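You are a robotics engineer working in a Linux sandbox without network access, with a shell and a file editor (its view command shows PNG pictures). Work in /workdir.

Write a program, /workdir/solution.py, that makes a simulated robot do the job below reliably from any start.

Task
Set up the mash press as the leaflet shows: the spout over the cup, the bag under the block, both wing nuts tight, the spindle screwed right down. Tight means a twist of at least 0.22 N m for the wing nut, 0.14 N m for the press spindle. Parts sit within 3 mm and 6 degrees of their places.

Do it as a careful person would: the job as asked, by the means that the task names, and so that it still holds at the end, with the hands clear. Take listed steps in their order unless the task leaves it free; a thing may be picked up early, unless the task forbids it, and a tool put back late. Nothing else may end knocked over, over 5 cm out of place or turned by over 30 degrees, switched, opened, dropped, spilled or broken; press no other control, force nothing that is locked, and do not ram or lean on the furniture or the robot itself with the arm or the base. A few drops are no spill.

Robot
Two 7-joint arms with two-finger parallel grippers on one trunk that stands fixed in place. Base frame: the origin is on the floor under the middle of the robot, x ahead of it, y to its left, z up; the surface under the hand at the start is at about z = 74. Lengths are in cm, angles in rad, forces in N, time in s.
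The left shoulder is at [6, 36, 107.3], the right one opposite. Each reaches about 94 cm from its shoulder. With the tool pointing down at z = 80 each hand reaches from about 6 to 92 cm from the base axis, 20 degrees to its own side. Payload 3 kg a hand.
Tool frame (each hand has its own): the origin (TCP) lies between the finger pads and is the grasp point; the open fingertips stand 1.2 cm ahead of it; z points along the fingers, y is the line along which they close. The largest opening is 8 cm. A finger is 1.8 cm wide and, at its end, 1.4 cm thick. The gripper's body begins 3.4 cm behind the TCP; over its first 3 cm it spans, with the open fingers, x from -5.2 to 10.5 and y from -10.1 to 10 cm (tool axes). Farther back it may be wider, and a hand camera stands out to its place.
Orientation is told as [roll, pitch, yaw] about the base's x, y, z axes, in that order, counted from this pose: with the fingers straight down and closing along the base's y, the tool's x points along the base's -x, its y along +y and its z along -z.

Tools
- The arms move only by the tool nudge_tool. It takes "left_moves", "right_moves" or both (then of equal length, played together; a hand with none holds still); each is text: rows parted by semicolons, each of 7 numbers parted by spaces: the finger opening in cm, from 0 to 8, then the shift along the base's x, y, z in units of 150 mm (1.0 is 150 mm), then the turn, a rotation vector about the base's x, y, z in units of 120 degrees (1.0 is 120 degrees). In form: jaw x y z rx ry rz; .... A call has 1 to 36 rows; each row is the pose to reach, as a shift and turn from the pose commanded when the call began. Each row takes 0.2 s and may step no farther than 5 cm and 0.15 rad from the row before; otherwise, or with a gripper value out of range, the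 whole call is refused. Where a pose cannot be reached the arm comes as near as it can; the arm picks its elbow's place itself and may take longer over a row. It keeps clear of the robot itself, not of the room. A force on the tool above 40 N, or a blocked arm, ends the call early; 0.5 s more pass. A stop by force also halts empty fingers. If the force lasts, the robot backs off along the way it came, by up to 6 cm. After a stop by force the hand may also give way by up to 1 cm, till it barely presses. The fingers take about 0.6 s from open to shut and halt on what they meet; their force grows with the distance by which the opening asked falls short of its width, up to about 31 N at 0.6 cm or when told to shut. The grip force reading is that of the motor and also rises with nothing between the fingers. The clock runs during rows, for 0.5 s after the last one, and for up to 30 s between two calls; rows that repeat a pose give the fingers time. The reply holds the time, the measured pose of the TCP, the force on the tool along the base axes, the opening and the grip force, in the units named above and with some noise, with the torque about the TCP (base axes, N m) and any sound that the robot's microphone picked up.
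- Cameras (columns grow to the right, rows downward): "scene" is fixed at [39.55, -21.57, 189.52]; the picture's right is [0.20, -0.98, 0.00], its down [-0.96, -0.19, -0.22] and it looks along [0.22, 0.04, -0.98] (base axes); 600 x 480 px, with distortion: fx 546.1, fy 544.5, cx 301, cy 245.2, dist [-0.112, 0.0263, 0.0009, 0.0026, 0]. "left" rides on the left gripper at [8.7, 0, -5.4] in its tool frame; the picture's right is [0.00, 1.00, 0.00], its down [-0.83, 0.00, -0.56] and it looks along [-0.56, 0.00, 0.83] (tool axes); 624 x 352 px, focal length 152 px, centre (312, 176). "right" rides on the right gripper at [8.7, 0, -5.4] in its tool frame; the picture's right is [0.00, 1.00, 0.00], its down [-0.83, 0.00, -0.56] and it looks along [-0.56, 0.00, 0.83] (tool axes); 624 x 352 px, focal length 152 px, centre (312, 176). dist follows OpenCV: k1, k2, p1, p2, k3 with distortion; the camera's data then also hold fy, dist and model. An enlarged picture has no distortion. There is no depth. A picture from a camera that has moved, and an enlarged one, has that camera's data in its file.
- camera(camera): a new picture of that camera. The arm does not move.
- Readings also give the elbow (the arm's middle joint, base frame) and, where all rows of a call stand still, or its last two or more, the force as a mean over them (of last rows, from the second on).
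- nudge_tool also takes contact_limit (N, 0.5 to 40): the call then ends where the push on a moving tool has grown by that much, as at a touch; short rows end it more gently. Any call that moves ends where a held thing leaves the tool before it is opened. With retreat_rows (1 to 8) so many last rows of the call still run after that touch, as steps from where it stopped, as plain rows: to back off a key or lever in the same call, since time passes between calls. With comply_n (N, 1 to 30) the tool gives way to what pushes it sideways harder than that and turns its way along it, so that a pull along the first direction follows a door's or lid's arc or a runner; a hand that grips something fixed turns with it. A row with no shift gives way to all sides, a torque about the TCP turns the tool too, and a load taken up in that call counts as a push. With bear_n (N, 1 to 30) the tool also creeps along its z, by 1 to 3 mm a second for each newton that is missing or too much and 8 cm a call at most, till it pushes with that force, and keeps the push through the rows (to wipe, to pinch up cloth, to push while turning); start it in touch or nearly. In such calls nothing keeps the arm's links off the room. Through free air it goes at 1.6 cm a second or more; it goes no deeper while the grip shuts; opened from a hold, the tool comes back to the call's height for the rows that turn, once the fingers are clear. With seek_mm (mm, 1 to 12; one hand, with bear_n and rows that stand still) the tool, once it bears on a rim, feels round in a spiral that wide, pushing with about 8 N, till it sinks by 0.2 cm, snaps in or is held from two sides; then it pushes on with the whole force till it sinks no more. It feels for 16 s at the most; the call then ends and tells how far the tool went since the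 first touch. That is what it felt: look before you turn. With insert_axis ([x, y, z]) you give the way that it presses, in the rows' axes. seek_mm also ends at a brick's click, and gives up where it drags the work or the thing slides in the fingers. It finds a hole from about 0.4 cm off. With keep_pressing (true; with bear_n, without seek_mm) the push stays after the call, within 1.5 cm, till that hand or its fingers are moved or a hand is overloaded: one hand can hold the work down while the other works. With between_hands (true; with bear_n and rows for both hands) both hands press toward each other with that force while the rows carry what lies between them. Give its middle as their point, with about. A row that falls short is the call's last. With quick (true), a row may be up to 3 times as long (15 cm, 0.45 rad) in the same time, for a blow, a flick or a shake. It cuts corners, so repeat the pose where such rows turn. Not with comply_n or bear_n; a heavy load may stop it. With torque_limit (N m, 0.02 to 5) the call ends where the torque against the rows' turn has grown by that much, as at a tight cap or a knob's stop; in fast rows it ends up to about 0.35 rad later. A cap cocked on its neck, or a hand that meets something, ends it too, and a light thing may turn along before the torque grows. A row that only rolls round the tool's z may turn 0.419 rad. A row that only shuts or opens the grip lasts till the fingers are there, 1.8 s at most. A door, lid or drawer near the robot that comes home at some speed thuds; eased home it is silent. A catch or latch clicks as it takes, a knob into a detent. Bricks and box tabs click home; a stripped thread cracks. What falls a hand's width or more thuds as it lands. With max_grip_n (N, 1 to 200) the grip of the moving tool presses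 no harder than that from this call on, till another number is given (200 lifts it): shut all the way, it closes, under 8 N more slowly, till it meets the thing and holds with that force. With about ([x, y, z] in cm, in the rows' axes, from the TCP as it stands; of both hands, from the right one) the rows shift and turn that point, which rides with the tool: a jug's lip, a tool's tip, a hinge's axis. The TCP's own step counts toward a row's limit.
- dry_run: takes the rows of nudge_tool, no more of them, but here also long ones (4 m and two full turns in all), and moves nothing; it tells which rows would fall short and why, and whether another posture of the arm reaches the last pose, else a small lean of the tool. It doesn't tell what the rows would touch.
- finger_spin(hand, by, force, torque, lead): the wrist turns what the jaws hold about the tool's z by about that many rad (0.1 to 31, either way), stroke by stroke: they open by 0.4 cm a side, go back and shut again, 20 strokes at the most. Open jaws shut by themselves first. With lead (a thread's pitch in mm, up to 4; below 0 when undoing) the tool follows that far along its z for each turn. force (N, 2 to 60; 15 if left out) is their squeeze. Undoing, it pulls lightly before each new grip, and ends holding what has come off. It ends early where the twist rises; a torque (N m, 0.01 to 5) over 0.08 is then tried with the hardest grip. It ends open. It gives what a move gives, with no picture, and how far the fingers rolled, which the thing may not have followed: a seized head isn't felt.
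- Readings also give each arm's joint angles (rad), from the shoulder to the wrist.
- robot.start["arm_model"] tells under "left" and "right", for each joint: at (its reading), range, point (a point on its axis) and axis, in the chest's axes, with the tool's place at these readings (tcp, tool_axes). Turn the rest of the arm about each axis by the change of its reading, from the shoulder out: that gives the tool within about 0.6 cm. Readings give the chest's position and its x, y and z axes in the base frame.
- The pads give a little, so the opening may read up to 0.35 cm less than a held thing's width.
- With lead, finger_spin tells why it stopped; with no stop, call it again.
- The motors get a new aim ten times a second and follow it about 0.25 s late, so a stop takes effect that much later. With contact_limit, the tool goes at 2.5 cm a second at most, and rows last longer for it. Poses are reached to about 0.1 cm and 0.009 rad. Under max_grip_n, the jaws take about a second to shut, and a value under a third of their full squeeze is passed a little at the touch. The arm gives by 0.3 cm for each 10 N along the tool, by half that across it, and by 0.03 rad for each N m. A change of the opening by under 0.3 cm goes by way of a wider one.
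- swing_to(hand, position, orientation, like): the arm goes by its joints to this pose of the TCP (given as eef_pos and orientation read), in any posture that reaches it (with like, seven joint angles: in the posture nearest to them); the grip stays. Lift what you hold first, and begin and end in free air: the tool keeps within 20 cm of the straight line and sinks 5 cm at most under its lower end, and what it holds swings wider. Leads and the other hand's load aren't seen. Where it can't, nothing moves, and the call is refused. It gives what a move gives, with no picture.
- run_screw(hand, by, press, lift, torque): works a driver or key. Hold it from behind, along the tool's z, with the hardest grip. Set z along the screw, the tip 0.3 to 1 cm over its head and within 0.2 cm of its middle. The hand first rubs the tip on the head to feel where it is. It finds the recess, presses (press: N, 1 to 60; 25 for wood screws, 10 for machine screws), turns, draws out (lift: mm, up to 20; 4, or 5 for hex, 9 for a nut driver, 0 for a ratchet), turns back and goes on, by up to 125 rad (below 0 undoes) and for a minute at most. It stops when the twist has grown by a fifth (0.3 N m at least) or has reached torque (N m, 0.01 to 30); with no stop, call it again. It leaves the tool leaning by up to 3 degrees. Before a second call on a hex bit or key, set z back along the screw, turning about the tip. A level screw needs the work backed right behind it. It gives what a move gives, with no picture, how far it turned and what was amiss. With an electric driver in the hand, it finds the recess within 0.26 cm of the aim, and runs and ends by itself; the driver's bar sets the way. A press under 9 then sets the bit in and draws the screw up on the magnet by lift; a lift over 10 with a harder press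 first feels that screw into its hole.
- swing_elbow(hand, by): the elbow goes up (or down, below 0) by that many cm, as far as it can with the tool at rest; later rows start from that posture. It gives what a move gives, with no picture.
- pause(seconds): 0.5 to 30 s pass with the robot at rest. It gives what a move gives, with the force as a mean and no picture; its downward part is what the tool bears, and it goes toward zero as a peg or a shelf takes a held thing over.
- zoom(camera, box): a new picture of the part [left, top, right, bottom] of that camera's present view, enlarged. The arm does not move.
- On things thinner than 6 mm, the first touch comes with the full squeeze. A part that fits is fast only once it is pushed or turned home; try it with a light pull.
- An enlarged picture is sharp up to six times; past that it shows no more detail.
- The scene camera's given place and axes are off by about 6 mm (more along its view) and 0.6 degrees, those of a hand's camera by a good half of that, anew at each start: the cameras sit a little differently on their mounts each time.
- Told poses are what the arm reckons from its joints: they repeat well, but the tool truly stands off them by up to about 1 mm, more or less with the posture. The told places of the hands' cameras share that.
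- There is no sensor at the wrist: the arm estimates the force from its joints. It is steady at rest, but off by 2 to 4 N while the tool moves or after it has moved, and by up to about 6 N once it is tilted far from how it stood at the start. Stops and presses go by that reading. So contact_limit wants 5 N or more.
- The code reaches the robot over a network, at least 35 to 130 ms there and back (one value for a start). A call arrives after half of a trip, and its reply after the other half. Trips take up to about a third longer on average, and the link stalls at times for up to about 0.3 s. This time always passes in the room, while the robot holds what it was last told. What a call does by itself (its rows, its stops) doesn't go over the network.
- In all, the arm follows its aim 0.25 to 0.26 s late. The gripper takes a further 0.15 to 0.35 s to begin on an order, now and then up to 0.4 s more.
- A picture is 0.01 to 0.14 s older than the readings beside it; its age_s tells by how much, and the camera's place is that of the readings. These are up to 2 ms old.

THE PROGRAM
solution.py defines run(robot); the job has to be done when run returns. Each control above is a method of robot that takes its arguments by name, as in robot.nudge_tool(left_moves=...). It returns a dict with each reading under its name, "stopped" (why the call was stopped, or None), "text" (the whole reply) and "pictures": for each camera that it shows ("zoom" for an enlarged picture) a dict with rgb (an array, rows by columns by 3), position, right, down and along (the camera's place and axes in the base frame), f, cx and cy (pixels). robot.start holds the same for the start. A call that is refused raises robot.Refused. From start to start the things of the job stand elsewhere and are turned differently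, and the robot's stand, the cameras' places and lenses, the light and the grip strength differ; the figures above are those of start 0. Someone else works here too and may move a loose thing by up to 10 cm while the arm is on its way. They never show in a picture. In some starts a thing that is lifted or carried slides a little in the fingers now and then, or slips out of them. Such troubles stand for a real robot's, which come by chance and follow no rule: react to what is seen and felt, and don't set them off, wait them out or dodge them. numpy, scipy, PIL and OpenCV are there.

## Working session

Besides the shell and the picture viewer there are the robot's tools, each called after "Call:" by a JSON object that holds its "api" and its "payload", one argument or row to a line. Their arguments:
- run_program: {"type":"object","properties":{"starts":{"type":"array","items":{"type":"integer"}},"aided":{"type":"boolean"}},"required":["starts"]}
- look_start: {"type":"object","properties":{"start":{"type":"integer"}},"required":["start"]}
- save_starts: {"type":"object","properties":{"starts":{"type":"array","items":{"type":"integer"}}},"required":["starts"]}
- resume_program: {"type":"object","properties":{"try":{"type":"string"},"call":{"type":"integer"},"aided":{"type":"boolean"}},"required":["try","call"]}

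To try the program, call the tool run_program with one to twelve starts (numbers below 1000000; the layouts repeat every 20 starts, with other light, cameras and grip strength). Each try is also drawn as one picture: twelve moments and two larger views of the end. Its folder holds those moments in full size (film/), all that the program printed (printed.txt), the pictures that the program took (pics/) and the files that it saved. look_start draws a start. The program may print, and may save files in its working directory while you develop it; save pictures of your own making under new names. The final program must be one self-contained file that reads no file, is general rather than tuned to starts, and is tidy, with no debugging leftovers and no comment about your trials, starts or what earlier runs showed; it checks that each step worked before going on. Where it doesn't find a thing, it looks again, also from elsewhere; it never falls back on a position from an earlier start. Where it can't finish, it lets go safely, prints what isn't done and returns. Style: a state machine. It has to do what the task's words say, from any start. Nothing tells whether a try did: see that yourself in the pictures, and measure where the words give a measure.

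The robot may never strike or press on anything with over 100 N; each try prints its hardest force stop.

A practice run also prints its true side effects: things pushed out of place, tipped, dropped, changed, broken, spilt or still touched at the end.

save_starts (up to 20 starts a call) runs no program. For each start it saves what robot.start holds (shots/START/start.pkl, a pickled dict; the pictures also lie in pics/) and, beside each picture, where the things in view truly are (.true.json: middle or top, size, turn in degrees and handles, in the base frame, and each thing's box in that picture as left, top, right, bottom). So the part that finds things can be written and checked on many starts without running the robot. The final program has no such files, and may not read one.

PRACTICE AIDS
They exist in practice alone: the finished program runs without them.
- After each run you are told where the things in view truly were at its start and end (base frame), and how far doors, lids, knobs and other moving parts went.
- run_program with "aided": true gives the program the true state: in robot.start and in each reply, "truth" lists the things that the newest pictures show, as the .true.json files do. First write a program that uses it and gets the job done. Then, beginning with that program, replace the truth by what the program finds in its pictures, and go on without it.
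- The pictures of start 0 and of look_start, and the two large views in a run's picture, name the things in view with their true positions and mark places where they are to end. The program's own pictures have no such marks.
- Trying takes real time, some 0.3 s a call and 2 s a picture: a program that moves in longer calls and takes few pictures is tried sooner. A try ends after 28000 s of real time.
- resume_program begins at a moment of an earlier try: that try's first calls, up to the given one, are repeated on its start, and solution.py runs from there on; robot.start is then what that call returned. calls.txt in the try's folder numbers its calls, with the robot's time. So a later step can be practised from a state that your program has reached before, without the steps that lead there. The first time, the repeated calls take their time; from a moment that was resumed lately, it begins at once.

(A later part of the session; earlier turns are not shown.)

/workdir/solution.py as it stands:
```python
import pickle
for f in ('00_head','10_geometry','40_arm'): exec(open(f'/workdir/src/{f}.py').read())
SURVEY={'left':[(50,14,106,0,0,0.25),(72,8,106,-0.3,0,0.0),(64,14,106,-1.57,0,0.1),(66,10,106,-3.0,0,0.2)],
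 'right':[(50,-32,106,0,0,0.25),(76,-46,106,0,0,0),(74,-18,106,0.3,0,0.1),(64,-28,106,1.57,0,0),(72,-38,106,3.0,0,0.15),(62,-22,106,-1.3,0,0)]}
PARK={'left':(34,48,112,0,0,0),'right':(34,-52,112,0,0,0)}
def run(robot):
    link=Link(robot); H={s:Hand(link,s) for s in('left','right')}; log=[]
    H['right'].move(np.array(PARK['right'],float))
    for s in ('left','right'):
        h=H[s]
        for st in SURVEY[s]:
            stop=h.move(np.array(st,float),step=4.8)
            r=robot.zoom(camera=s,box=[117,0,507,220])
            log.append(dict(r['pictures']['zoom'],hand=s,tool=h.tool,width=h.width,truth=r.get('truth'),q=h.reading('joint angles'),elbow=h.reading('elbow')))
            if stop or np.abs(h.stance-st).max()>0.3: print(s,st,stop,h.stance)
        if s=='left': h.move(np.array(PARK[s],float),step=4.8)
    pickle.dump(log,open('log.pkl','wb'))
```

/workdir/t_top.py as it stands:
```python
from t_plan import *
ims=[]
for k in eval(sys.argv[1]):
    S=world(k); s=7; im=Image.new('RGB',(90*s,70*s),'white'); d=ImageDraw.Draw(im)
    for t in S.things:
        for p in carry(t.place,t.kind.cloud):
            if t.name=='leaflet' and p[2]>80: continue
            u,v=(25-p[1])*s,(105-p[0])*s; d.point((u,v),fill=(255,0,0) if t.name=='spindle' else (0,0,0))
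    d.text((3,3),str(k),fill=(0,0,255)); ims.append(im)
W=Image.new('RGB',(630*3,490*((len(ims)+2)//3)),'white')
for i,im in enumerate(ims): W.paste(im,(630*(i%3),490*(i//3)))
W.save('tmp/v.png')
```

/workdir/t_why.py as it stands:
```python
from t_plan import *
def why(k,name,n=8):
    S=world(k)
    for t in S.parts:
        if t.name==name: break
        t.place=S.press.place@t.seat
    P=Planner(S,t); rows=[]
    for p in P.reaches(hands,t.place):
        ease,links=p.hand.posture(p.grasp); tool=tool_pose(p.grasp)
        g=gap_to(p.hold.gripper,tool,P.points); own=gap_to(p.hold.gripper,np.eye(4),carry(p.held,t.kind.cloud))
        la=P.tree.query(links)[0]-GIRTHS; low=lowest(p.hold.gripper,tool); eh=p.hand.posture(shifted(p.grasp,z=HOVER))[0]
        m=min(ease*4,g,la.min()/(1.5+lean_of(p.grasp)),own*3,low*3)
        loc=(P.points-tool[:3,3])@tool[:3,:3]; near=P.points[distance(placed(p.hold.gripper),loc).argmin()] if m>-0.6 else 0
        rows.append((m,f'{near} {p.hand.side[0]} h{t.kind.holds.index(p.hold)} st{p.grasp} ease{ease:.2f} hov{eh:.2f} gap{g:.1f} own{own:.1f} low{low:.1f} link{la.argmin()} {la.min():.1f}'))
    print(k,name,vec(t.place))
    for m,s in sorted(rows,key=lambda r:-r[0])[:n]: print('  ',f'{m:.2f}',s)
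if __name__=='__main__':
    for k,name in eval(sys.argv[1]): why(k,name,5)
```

```bash
cd /workdir; cat dev.py | head -70; for f in m2 m3 m5; do echo "== $f"; cat $f.py | head -50; done; ls runs | head -30; tail -22 runs/013*/printed.txt | cut -c1-220
```

```text
import numpy as np, time, pickle
from scipy.spatial.transform import Rotation as Rot
R0=np.diag([-1.,1.,-1.])
def rpy2R(o): return Rot.from_euler('xyz',o).as_matrix()@R0
def R2rpy(R): return Rot.from_matrix(R@R0).as_euler('xyz')
def down(yaw=0,pitch=0,roll=0):
    return Rot.from_euler('z',yaw).as_matrix()@Rot.from_euler('y',pitch).as_matrix()@Rot.from_euler('x',roll).as_matrix()@R0
class Dev:
    def __init__(s,robot):
        s.r=robot; s.last=robot.start; s.jaw={h:robot.start.get(h+'_gripper_width',8) for h in('left','right')}; s.log=[]
        s.jaw={h:min(8,v) for h,v in s.jaw.items()}
    def pose(s,h): return np.array(s.last[h+'_eef_pos']), rpy2R(s.last[h+'_orientation'])
    def call(s,name,**k):
        t=time.time(); r=getattr(s.r,name)(**k)
        if 'time' in r: s.last=r
        s.dt=time.time()-t
        return r
    def move(s,h,p=None,R=None,jaw=None,step=3.0,hold=1,rstep=0.14,**k):
        p0,Ra=s.pose(h)
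        p=p0 if p is None else np.array(p,float); R=Ra if R is None else R
        if jaw is not None: s.jaw[h]=jaw
        rv=Rot.from_matrix(R@Ra.T).as_rotvec(); d=p-p0
        n=int(max(1,np.ceil(np.linalg.norm(d)/step),np.ceil(np.linalg.norm(rv)/rstep)))
        n=min(n,36-hold)
        rows=[[s.jaw[h],*(d*min(i,n)/n/15),*(rv*min(i,n)/n/np.radians(120))] for i in range(1,n+1+hold)]
        r=s.call('nudge_tool',**{h+'_moves':';'.join(' '.join(f'{v:.5f}' for v in row) for row in rows)},**k)
        p1,R1=s.pose(h)
        print(f"{h} t={r['time']:.1f} rt={s.dt:.1f} p={p1} err={np.round(p1-p,2)} rerr={np.round(Rot.from_matrix(R1@R.T).as_rotvec(),3)} F={r[h+'_ft_force']} T={r[h+'_ft_torque']} w={r[h+'_gripper_width']} g={r[h+'_grasp_force']} stop={r['stopped']} pics={list(r.get('pictures',{}))}")
        return r
    def cam(s,h):
        p,R=s.pose(h)
        c=p+R@np.array([8.7,0,-5.4]); a=np.radians(34.3)
        return c, np.array([R@[0,1,0],R@[-np.cos(a),0,-np.sin(a)],R@[-np.sin(a),0,np.cos(a)]])
    def zoom_at(s,h,P,z=4):
        c,M=s.cam(h); v=M@(np.array(P)-c); u=312+152.1*v[0]/v[2]; w=176+152.1*v[1]/v[2]
        W,H=624/z/2,352/z/2
        u=np.clip(u,W,624-W); w=np.clip(w,H,352-H)
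        r=s.call('zoom',camera=h,box=[int(u-W),int(w-H),int(u+W),int(w+H)])
        pic=r['pictures']['zoom']; 
        print('zoom',pic['rgb'].shape,pic['f'],f'rt={s.dt:.1f}')
        return pic
    def shot(s,h,P=None,z=1,name=None):
        if z==1: pic=s.call('camera',camera=h)['pictures'][h]
        elif P is None:
            W,H=312/z,176/z
            pic=s.call('zoom',camera=h,box=[int(312-W),int(176-H)-20,int(312+W),int(176+H)-20])['pictures']['zoom']
        else: pic=s.zoom_at(h,P,z)
        p,R=s.pose(h)
        s.log.append(dict(pic,hand=h,tcp=p,R=R,name=name,q=s.last[h+'_joint angles'],width=s.last[h+'_gripper_width']))
        pickle.dump(s.log,open('log.pkl','wb'))
        return pic
    def view(s,h,P,R,dist,z=4,name=None,off=0.0):
        a=np.radians(34.3)+off
        al=R@[-np.sin(a),0,np.cos(a)]
        tcp=np.array(P)-dist*al-R@np.array([8.7,0,-5.4])
        s.move(h,tcp,R,step=4.5)
        return s.shot(h,P,z,name)
    def truth(s,name,h='right'):
        r=s.call('camera',camera=h)
        t=[x for x in r['truth'] if name in x['name']]
        print('   TRUTH',[(x['centre'],x['yaw'],x['tilt']) for x in t]); return t
    def rows(s,h,rows,**k):
        r=s.call('nudge_tool',**{h+'_moves':';'.join(' '.join(f'{v:.5f}' for v in [w[0],*(np.array(w[1:4])/15),*(np.array(w[4:7])/np.radians(120))]) for w in rows)},**k)
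        s.jaw[h]=rows[-1][0]
        s.show(h,r); return r
    def show(s,h,r):
        extra=[l for l in r['text'].split('\n') if not l.startswith(('time','left_','right_','chest','left joints','right joints'))]
        print(f"{h} t={r['time']:.1f} p={r[h+'_eef_pos']} o={r[h+'_orientation']} F={r[h+'_ft_force']} T={r[h+'_ft_torque']} w={r[h+'_gripper_width']} g={r[h+'_grasp_force']} stop={r['stopped']} {extra}")
    def grip(s,h,w,n=3,**k): return s.rows(h,[[w,0,0,0,0,0,0]]*n,**k)
def yaw_of(R):
== m2
from meas import *
o=[]
def pan(i,x,y,ri,h,rd,hd,yaw,ls,rs,hs):
    u=np.array([np.cos(yaw),np.sin(yaw),0]);c=np.array([x,y,74+hs]); w=np.cross(u,cam(i)[0]-c); w/=np.linalg.norm(w)
    return [circ(x,y,74+h,ri),circ(x,y,74+hd,rd)]+[line(c+u*6+w*rs*s,c+u*8.5+w*rs*s) for s in(1,-1)]
fit([7,8,9],pan,dict(x=50.22,y=3.3,ri=5.05,h=2,rd=2.85,hd=1.1,yaw=np.radians(168),ls=8.9,rs=.55,hs=.9),ranges=(3,2,2))
print('disc base', hit(8,922-624,135,74.4),hit(8,922-624,135,74.3), 'spout end',tri((7,333,27),(8,964-624,14),(9,1426-1248,166)))
def press(i,x,y,yaw,hb,a,b,sx,hs,ht,rp,rt,cx,ch,cro,cri):
    R=Rot.from_euler('z',yaw).as_matrix(); T=lambda *p: R@np.array(p)+[x,y,74]
    out=[]
    out+=[line(T(a,-b+3,hb),T(a,b-3,hb))] if i!=35 else [line(T(-a,-b+1,hb),T(-a,b-1,hb))]
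    if i in(14,15): out+=[line(T(-a+1,-b,hb),T(-2,-b,hb)),line(T(-a,-b+1,hb),T(-a,0,hb))]
    if i in(32,33): out+=[line(T(-a+1,b,hb),T(-2,b,hb)),line(T(-a,b-1,hb),T(-a,5,hb))]
    for s in (1,-1):
        if i in (14,15) and s<0: continue
        p=T(0,s*sx,0)
        if i in(32,33) and s<0: out+=[near(i,p[0],p[1],74+hs,rp,w=1.2)]
        else: out+=sides(i,p[0],p[1],74+hb+1,74+hs-.3,rp)+sides(i,p[0],p[1],74+hs+1,74+ht-.3,rt)
    p=T(-cx,0,0)
    out+=[circ(p[0],p[1],74+ch,cro),circ(p[0],p[1],74+ch,cri)]
    return out
o+=fit([14,32,33,35],press,dict(x=72,y=-14.2,yaw=0,hb=4.2,a=6.2,b=10,sx=7.8,hs=15.8,ht=19.1,rp=.8,rt=.4,cx=10,ch=1.1,cro=2.7,cri=2.2),ranges=(5,3,2,2))
print('shoulder', tri((14,1032-624,852-704),(35,1645-1248,1299-1056),(33,416,1325-1056)), 'tip',tri((14,1037-624,897-704),(35,1649-1248,1340-1056),(33,452,1374-1056)))
print('pegs',tri((14,949-624,777-704),(32,1637-1248,878-704),(33,387,1208-1056),(35,1605-1248,1173-1056)),tri((14,870-624,843-704),(32,1577-1248,785-704),(33,297,1139-1056),(35,1513-1248,1173-1056)),tri((14,943-624,910-704),(32,1483-1248,846-704),(33,229,1229-1056),(35,1523-1248,1213-1056)))
print('plate corners',tri((35,1427-1248,1113-1056),(34,650-624,1315-1056)),tri((35,1694-1248,1112-1056),(34,1238-624,1312-1056)), 'cup plate',hit(34,841-624,1144-1056,74.6),hit(34,1041-624,1144-1056,74.6))
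def beam(i,x,y,yaw,h,l,w,sx,rh,rb,hb,ri):
    R=Rot.from_euler('z',yaw).as_matrix(); T=lambda *p: R@np.array(p)+[x,y,74]
    out=[line(T(-l,-w,h),T(-l,w,h),10),line(T(l,-w,h),T(l,w,h),10)]+[line(T(s*2.5,t*w,h),T(s*l,t*w,h),15) for s in(1,-1) for t in (1,-1)]
    out+=[circ(*T(s*sx,0,h),rh,n=16) for s in(1,-1)]+[circ(*T(0,0,hb),rb,n=30),circ(*T(0,0,hb),ri,n=30)]
    return out
o+=fit([24,25],beam,dict(x=56.5,y=-31,yaw=np.radians(-66),h=2.0,l=9.8,w=1.8,sx=7.8,rh=.45,rb=1.45,hb=2.8,ri=.8),ranges=(3,2,2))
def nut(i,x,y,r,h,ri): return [circ(x,y,74+h,ri),near(i,x,y,74+h,r,far=True,w=1)]+([near(i,x,y,74,r,w=1),near(i,x,y,74+h,r,w=1)] if i==27 else [near(i,x,y,74+h,r,w=1.2,far=False)])
p=tri((26,1546-1248,171),(27,303,530-352)); print(p)
o+=fit([26,27],nut,dict(x=p[0],y=p[1],r=.95,h=p[2]-74,ri=.45),ranges=(5,3,2,2))
print('wing', [np.round(hit(27,u,v-352,z),2) for u,v,z in [(204,551,76),(403,550,76)]], tri((26,1438-1248,138),(27,204,551-352)), tri((26,1655-1248,201),(27,403,550-352)))
print('spindle tip',tri((30,403,814-704),(31,940-624,763-704)),'thread start',tri((30,343,854-704),(31,935-624,843-704)),'neck',tri((30,250,908-704),(31,932-624,938-704)))
montage(o,'tmp/a.png',4,440)
== m3
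import meas,pickle
from meas import *
meas.L[:]=pickle.load(open('runs/007_start0/log.pkl','rb'))
def on(i,u,v,y=-14):
    u-= (i%3)*624; v-=(i//3)*352
    c,d=ray(i,u,v); p=c+d*(y-c[1])/d[1]; return np.round([p[0]-50,p[2]-108],1)
print('side (base dx, up)')
for n,u,v,y in [('tip',303,100,-9),('tip',319,100,-9),('fing root',298,130,-8),('fing root',324,130,-8),('body',288,172,-6),('body',333,172,-6),('body top',286,260,-4.5),('body top',334,260,-4.5),('box',342,158,-14),('box',366,158,-12.5),('box',366,203,-12.5),('cam',215,163,-14),('cam',196,187,-12.7),('cam',217,203,-12.7),('cam',236,180,-12.7),('stalk',283,210,-14),('flange',266,260,-14),('flange',357,260,-14),('plug',311,295,-6)]:
    print(n,on(0,u,v,y))
print('front')
for n,i,u,v,y in [('tip',3,174,477,-13.1),('tip',3,213,477,-13.1),('pad end',3,188,522,-13.1),('knee',3,173,522,-13.1),('knee2',3,146,570,-13),('root',3,146,595,-13),('root in',3,187,562,-14),('body',3,80,592,-12.5),('body',3,55,630,-12),('body',3,566,630,-12),('box',3,265,640,-8.8),('box',3,355,640,-8.8),('closed',4,902,477,-13.1),('closed',4,967,477,-13.1),('closed',4,874,570,-13),('closed',4,994,570,-13),('closed inner',4,908,562,-14),('body top',2,1455,232,-12),('plug',2,1460,242,-14),('link7 knob',2,1652,275,-11),('link7 knob',2,1652,240,-11)]:
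    print(n,on(i,u,v,y))
for n,u,v in [('mash bottom',350,1219),('mash bottom',507,1218),('mill bottom',274,1219),('mill bottom',119,1219)]:
    print(n,np.round(hit(9,u,v-1056,74),1))
c,d=ray(9,349,1340-1056); print(c+d*(100.5-c[2])/d[2]); c,d=ray(9,531,1341-1056); print(c+d*(100.5-c[2])/d[2])
c,d=ray(9,271,1341-1056); print(c+d*(100.5-c[2])/d[2]); c,d=ray(9,96,1341-1056); print(c+d*(100.5-c[2])/d[2])
== m5
import pickle,numpy as np
from dev import *
from mont import *
ims=[]
for i in range(12):
    s=pickle.load(open(f'shots/{i}/start.pkl','rb'))
    o=[]
    for h in('left','right'):
        l=s['pictures'][h];R=rpy2R(s[h+'_orientation']);M=np.array([l['right'],l['down'],l['along']])
        o+=[np.round((l['position']-s[h+'_eef_pos'])@R,2),np.round((M@R)[2],4)]
        ims.append(Image.fromarray(l['rgb']))
    print(i,*o,list(l))
montage(ims,'tmp/a.png',4,468)
002_start0
003_start0
004_start0
005_start0
006_start0
007_start0
009_start0
010_start0
011_start0
012_start0
013_start0
014_start0
015_start0
016_start0
017_start0
018_start0
019_start0
020_start0
020_start1
020_start10
020_start11
020_start12
020_start13
020_start14
020_start15
020_start16
020_start17
020_start18
020_start19
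020_start2
right t=191.9 p=[72.07, -22.08, 94.31] o=[0.002, -0.002, -2.004] F=[0.3, 0.1, 1.0] T=[0.01, 0.23, 0.0] w=6.03 g=0.1 stop=None []
   TRUTH [([72.1, -21.8, 93.9], 67.0, 0), ([64.6, -44.7, 75.2], 72.0, 0)]
   TRUTH [([72.1, -21.8, 93.9], 67.0, 0), ([64.6, -44.7, 75.2], 72.0, 0)]
right t=194.4 rt=2.5 p=[ 72.09 -21.89  94.16] err=[-0.11  0.01 -0.14] rerr=[ 0.004 -0.003  2.622] F=[-0.8, 0.8, 0.4] T=[-0.06, 0.2, 0.02] w=6.03 g=0.1 stop=None pics=[]
zoom (352, 624, 3) 456.4 rt=1.2
right t=195.9 p=[72.13, -21.94, 94.17] o=[-0.004, 0.0, -2.492] F=[1.5, -1.3, -0.6] T=[-0.04, 0.19, 0.01] w=1.83 g=30.9 stop=None []
   TRUTH [([72.1, -21.8, 93.9], 67.0, 0), ([64.6, -44.7, 75.2], 72.0, 0)]
right t=241.5 p=[72.13, -21.96, 94.1] o=[0.003, 0.012, 0.658] F=[0.8, 0.0, -0.3] T=[0.01, 0.21, 0.02] w=4.93 g=0.1 stop=None ['fingers rolled: 6.283', 'strokes: 4']
zoom (352, 624, 3) 456.4 rt=1.6
   TRUTH [([72.1, -21.8, 93.8], 74.0, 0), ([64.6, -44.7, 75.2], 72.0, 0)]
right t=270.7 p=[72.13, -21.97, 94.02] o=[0.014, 0.016, 0.658] F=[0.3, -0.5, -0.4] T=[-0.03, 0.08, -0.01] w=2.93 g=0.0 stop=None ['fingers rolled: 6.283', 'strokes: 4']
zoom (352, 624, 3) 456.4 rt=1.6
   TRUTH [([72.1, -21.8, 93.8], 1.0, 0), ([64.6, -44.7, 75.2], 72.0, 0)]
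right t=299.3 p=[72.12, -21.99, 93.87] o=[0.01, 0.016, 0.656] F=[0.7, 1.1, 0.6] T=[-0.02, 0.2, -0.14] w=2.93 g=0.0 stop=None ['fingers rolled: 6.283', 'strokes: 4']
zoom (352, 624, 3) 453.9 rt=1.4
   TRUTH [([72.1, -21.8, 93.8], 1.0, 0), ([64.6, -44.7, 75.2], 72.0, 0)]
```

```bash
cd /workdir; grep -v zoom runs/014*/printed.txt | cut -c1-200 | head -60; ls runs/014*; head -c 1800 runs/014*/calls.txt | cut -c1-250; cat runs/014*/solution.py 2>/dev/null | head -50
```

```text
right t=301.8 p=[72.12, -21.96, 93.88] o=[0.01, 0.016, 0.656] F=[0.8, 1.3, 0.4] T=[-0.06, 0.22, -0.1] w=6.03 g=0.0 stop=None []
right t=304.4 rt=2.1 p=[ 72.2  -21.93  94.18] err=[ 0.05 -0.01 -0.02] rerr=[-0.006 -0.    -0.003] F=[0.2, 0.4, -1.2] T=[-0.17, 0.05, -0.01] w=6.03 g=0.1 stop=None pics=[]
right t=307.0 rt=2.4 p=[ 72.07 -21.97  94.23] err=[-0.08 -0.05  0.03] rerr=[ 0.     0.002 -0.   ] F=[0.1, 0.3, -0.6] T=[0.07, 0.03, -0.03] w=6.03 g=0.1 stop=None pics=[]
right t=308.6 p=[72.08, -21.93, 94.22] o=[0.0, -0.002, -3.142] F=[0.0, 1.7, -0.4] T=[0.05, 0.0, 0.02] w=1.8 g=30.5 stop=None []
right t=311.0 p=[72.16, -21.97, 94.17] o=[0.002, -0.003, -0.002] F=[-0.2, 0.0, -0.5] T=[0.03, 0.15, -0.03] w=1.8 g=31.4 stop=None []
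   TRUTH [([72.1, -21.8, 93.7], -179.0, 0), ([64.6, -44.7, 75.2], 72.0, 0)]
right t=313.9 p=[72.18, -21.96, 94.17] o=[-0.003, -0.002, -3.135] F=[-0.2, -0.2, -0.7] T=[0.04, 0.14, 0.03] w=5.51 g=0.0 stop=None []
right t=315.3 p=[72.17, -21.96, 94.13] o=[0.0, 0.0, -3.136] F=[-1.2, -0.6, -0.7] T=[0.08, 0.02, 0.11] w=1.8 g=31.2 stop=None []
right t=317.8 p=[72.09, -21.96, 94.08] o=[0.0, -0.007, 0.002] F=[-0.5, 1.6, -1.2] T=[0.07, 0.06, 0.05] w=1.8 g=30.6 stop=None []
   TRUTH [([72.1, -21.8, 93.7], 1.0, 0), ([64.6, -44.7, 75.2], 72.0, 0)]
right t=320.7 p=[72.12, -21.91, 94.12] o=[-0.003, -0.007, -3.133] F=[0.5, -0.3, -1.2] T=[0.08, 0.1, 0.02] w=5.51 g=0.2 stop=None []
right t=322.1 p=[72.16, -21.95, 94.14] o=[-0.003, -0.005, -3.142] F=[0.6, 1.1, -1.1] T=[-0.11, 0.08, -0.01] w=1.8 g=30.9 stop=None []
right t=324.9 p=[72.07, -21.97, 94.11] o=[0.002, -0.005, 0.002] F=[0.5, 0.6, -0.5] T=[-0.01, 0.06, 0.01] w=1.8 g=31.0 stop=None []
   TRUTH [([72.1, -21.8, 93.6], -179.0, 0), ([64.6, -44.7, 75.2], 72.0, 0)]
right t=327.8 p=[72.13, -21.96, 94.07] o=[-0.002, 0.0, -3.133] F=[0.8, 1.0, -1.1] T=[-0.15, 0.15, -0.03] w=5.51 g=0.1 stop=None []
right t=329.4 p=[72.13, -21.95, 94.05] o=[-0.001, 0.0, -3.138] F=[0.4, 0.9, -0.6] T=[-0.02, 0.11, -0.04] w=1.8 g=31.3 stop=None []
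right t=331.8 p=[72.11, -21.96, 93.99] o=[-0.002, -0.007, -0.002] F=[-0.1, 0.6, -0.6] T=[0.02, 0.07, 0.03] w=1.8 g=30.6 stop=None []
   TRUTH [([72.1, -21.8, 93.5], 1.0, 0), ([64.6, -44.7, 75.2], 72.0, 0)]
right t=334.7 p=[72.16, -21.96, 94.06] o=[0.004, -0.002, -3.134] F=[-0.1, 0.9, -0.5] T=[-0.26, -0.06, -0.02] w=5.51 g=0.2 stop=None []
right t=336.6 p=[72.14, -21.94, 94.0] o=[0.002, -0.002, -3.14] F=[-0.5, -0.1, -0.3] T=[-0.1, -0.01, -0.04] w=1.8 g=31.2 stop=None []
right t=339.4 p=[72.1, -21.95, 93.95] o=[-0.002, -0.003, -0.002] F=[-0.6, -1.2, -1.1] T=[0.29, 0.07, -0.16] w=1.8 g=30.9 stop=None []
   TRUTH [([72.1, -21.8, 93.5], -179.0, 0), ([64.6, -44.7, 75.2], 72.0, 0)]
right t=342.3 p=[72.1, -21.94, 93.94] o=[-0.005, -0.002, -3.129] F=[-0.6, 0.4, -1.2] T=[-0.09, 0.08, 0.01] w=5.51 g=0.1 stop=None []
right t=343.9 p=[72.1, -21.94, 93.96] o=[-0.002, 0.0, -3.136] F=[0.7, 0.3, -1.2] T=[-0.17, 0.32, -0.07] w=1.8 g=30.8 stop=None []
right t=346.7 p=[72.11, -21.95, 93.91] o=[-0.002, -0.007, 0.001] F=[-1.3, 1.3, -0.4] T=[-0.16, 0.03, -0.03] w=1.8 g=30.9 stop=None []
   TRUTH [([72.1, -21.8, 93.4], 1.0, 0), ([64.6, -44.7, 75.2], 72.0, 0)]
right t=349.6 p=[72.11, -21.94, 93.9] o=[-0.002, 0.0, -3.133] F=[-0.7, 0.1, -0.9] T=[-0.06, -0.06, -0.04] w=5.51 g=0.1 stop=None []
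right t=351.2 p=[72.12, -21.94, 93.89] o=[-0.002, -0.002, -3.137] F=[-0.5, 0.1, -0.6] T=[-0.12, -0.03, -0.04] w=1.8 g=30.9 stop=None []
right t=354.0 p=[72.1, -21.97, 93.84] o=[0.0, -0.002, -0.001] F=[-1.0, 0.8, 0.1] T=[0.06, 0.03, -0.1] w=1.8 g=31.3 stop=None []
   TRUTH [([72.1, -21.8, 93.3], -179.0, 0), ([64.6, -44.7, 75.2], 72.0, 0)]
right t=357.1 p=[72.09, -21.89, 93.82] o=[-0.005, -0.002, -3.131] F=[0.2, 0.5, -0.6] T=[-0.04, 0.11, -0.08] w=5.51 g=0.1 stop=None []
right t=358.6 p=[72.11, -21.95, 93.81] o=[-0.005, -0.001, -3.138] F=[-0.5, -1.1, 0.5] T=[0.01, 0.14, -0.09] w=1.8 g=31.3 stop=None []
right t=361.1 p=[72.13, -21.96, 93.76] o=[0.0, -0.002, 0.0] F=[-0.2, 0.8, -1.2] T=[-0.03, 0.14, -0.01] w=1.8 g=30.8 stop=None []
   TRUTH [([72.1, -21.8, 93.3], 1.0, 0), ([64.6, -44.7, 75.2], 72.0, 0)]
right t=364.2 p=[72.14, -21.98, 93.81] o=[0.002, -0.002, -3.135] F=[0.7, 0.8, -1.1] T=[-0.13, 0.12, -0.05] w=5.51 g=0.0 stop=None []
right t=365.8 p=[72.13, -21.95, 93.79] o=[0.002, -0.004, -3.14] F=[0.2, 0.1, -1.3] T=[-0.06, 0.0, -0.01] w=1.8 g=30.6 stop=None []
right t=368.2 p=[72.12, -21.97, 93.74] o=[0.0, -0.007, -0.002] F=[0.8, 1.1, 0.2] T=[-0.18, -0.03, -0.02] w=1.8 g=31.1 stop=None []
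   TRUTH [([72.1, -21.8, 93.2], -179.0, 0), ([64.6, -44.7, 75.2], 72.0, 0)]
right t=371.1 p=[72.11, -21.96, 93.68] o=[-0.003, 0.0, -3.131] F=[-0.6, 0.2, -0.5] T=[-0.21, 0.09, -0.02] w=5.51 g=0.1 stop=None []
right t=372.5 p=[72.11, -21.93, 93.66] o=[-0.004, 0.0, -3.14] F=[-0.8, 2.2, 0.4] T=[-0.27, 0.05, 0.0] w=1.8 g=31.5 stop=None []
right t=375.1 p=[72.11, -21.94, 93.64] o=[0.001, -0.005, 0.253] F=[0.4, 0.5, -0.2] T=[-0.13, 0.15, -0.1] w=1.8 g=30.9 stop=stopped in row 9 (right hand): the torque grew by the amount asked; the comma
   TRUTH [([72.1, -21.8, 93.2], 47.0, 0), ([64.6, -44.7, 75.2], 72.0, 0)]
right t=376.8 p=[72.11, -21.94, 93.64] o=[0.001, -0.005, 0.255] F=[-0.7, -0.2, -1.1] T=[0.01, 0.08, -0.15] w=1.8 g=30.9 stop=None []
calls.txt
film
film.png
log.pkl
pics
printed.txt
solution.py
1 2.2 s nudge_tool
2 5.8 s nudge_tool
3 7.6 s nudge_tool
4 11.8 s nudge_tool
5 13.0 s nudge_tool
6 14.4 s nudge_tool
7 15.4 s nudge_tool
8 16.8 s nudge_tool
9 19.0 s nudge_tool
10 20.4 s nudge_tool
11 22.2 s nudge_tool
12 22.3 s camera
13 25.1 s nudge_tool
14 26.9 s nudge_tool
15 28.6 s nudge_tool
16 29.8 s nudge_tool
17 29.9 s camera
18 31.5 s nudge_tool
19 34.3 s nudge_tool
20 35.5 s nudge_tool
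21 37.3 s nudge_tool
22 39.9 s nudge_tool
23 41.7 s nudge_tool
24 44.7 s nudge_tool
25 46.3 s nudge_tool
26 46.4 s camera
27 49.4 s nudge_tool
28 50.8 s nudge_tool
29 52.7 s nudge_tool
30 53.7 s nudge_tool
31 55.8 s nudge_tool
32 58.8 s nudge_tool
33 61.2 s nudge_tool
34 63.5 s nudge_tool
35 65.1 s nudge_tool
36 67.0 s nudge_tool
37 69.4 s nudge_tool
38 72.2 s nudge_tool
39 74.2 s nudge_tool
40 75.4 s nudge_tool
41 77.3 s nudge_tool
42 77.4 s zoom
43 78.8 s nudge_tool
44 80.8 s nudge_tool
45 80.9 s camera
46 81.0 s camera
47 83.4 s nudge_tool
48 85.6 s nudge_tool
49 87.3 s nudge_tool
50 89.7 s nudge_tool
51 89.8 s camera
52 92.4 s nudge_tool
53 94.4 s nudge_tool
54 95.6 s nudge_tool
55 97.4 s nudge_tool
56 98.6 s nudge_tool
57 100.4 s nudge_tool
58 100.5 s camera
59 100.6 s camera
60 103.8 s nudge_tool
61 106.1 s nudge_tool
62 108.9 s nudge_tool
63 111.3 s nudge_tool
64 111.3 s camera
65 111.5 s camera
66 114.7 s nudge_tool
67 116.5 s nudge_tool
68 117.9 s nudge_tool
69 119.6 s nudge_tool
70 119.7 s camera
71 119.8 s camera
72 120.8 s nudge_tool
73 122.5 s nudge_tool
74 122.6 s camera
75 125.1 s nudge_tool
76 127.3 s nudge_tool
77 129.0 s nudge_tool
78 131.4 s nudge_tool
79 131.5 s camera
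80 131.6 s camera
81 134.0 s nudge_tool
82 135.6 s nudge_tool
83 136.8 s nudge_tool
84 138.9 s nudge_tool
85 140.1 s nudge_tool
86 141.7 s nudge_tool
87 141.8 s camera
88 144.6 s nudge_tool
89
import sys; sys.path.insert(0,'/workdir')
from dev import *
def run(robot):
    d=Dev(robot); H='right'
    d.last=robot.pause(seconds=0.5)
    d.grip(H,6,1)
    S=np.array([72.15,-21.92])
    d.move(H,[*S,94.2],down(1.9)); d.move(H,[*S,94.2],down(np.pi))
    z=94.2
    for i in range(16):
        d.grip(H,0,1)
        r=d.rows(H,[[0,0,0,-0.0625*k/9,0,0,-np.pi*k/9] for k in range(1,10)],torque_limit=0.25)
        d.truth('nut')
        if r['stopped']: 
            d.show(H,d.call('pause',seconds=1.0))
            break
        r=d.rows(H,[[5.5,0,0,0,0,0,0]]+[[5.5,0,0,0,0,0,np.pi*k/8] for k in range(1,9)])
    d.shot(H,[*S,93],3)
```

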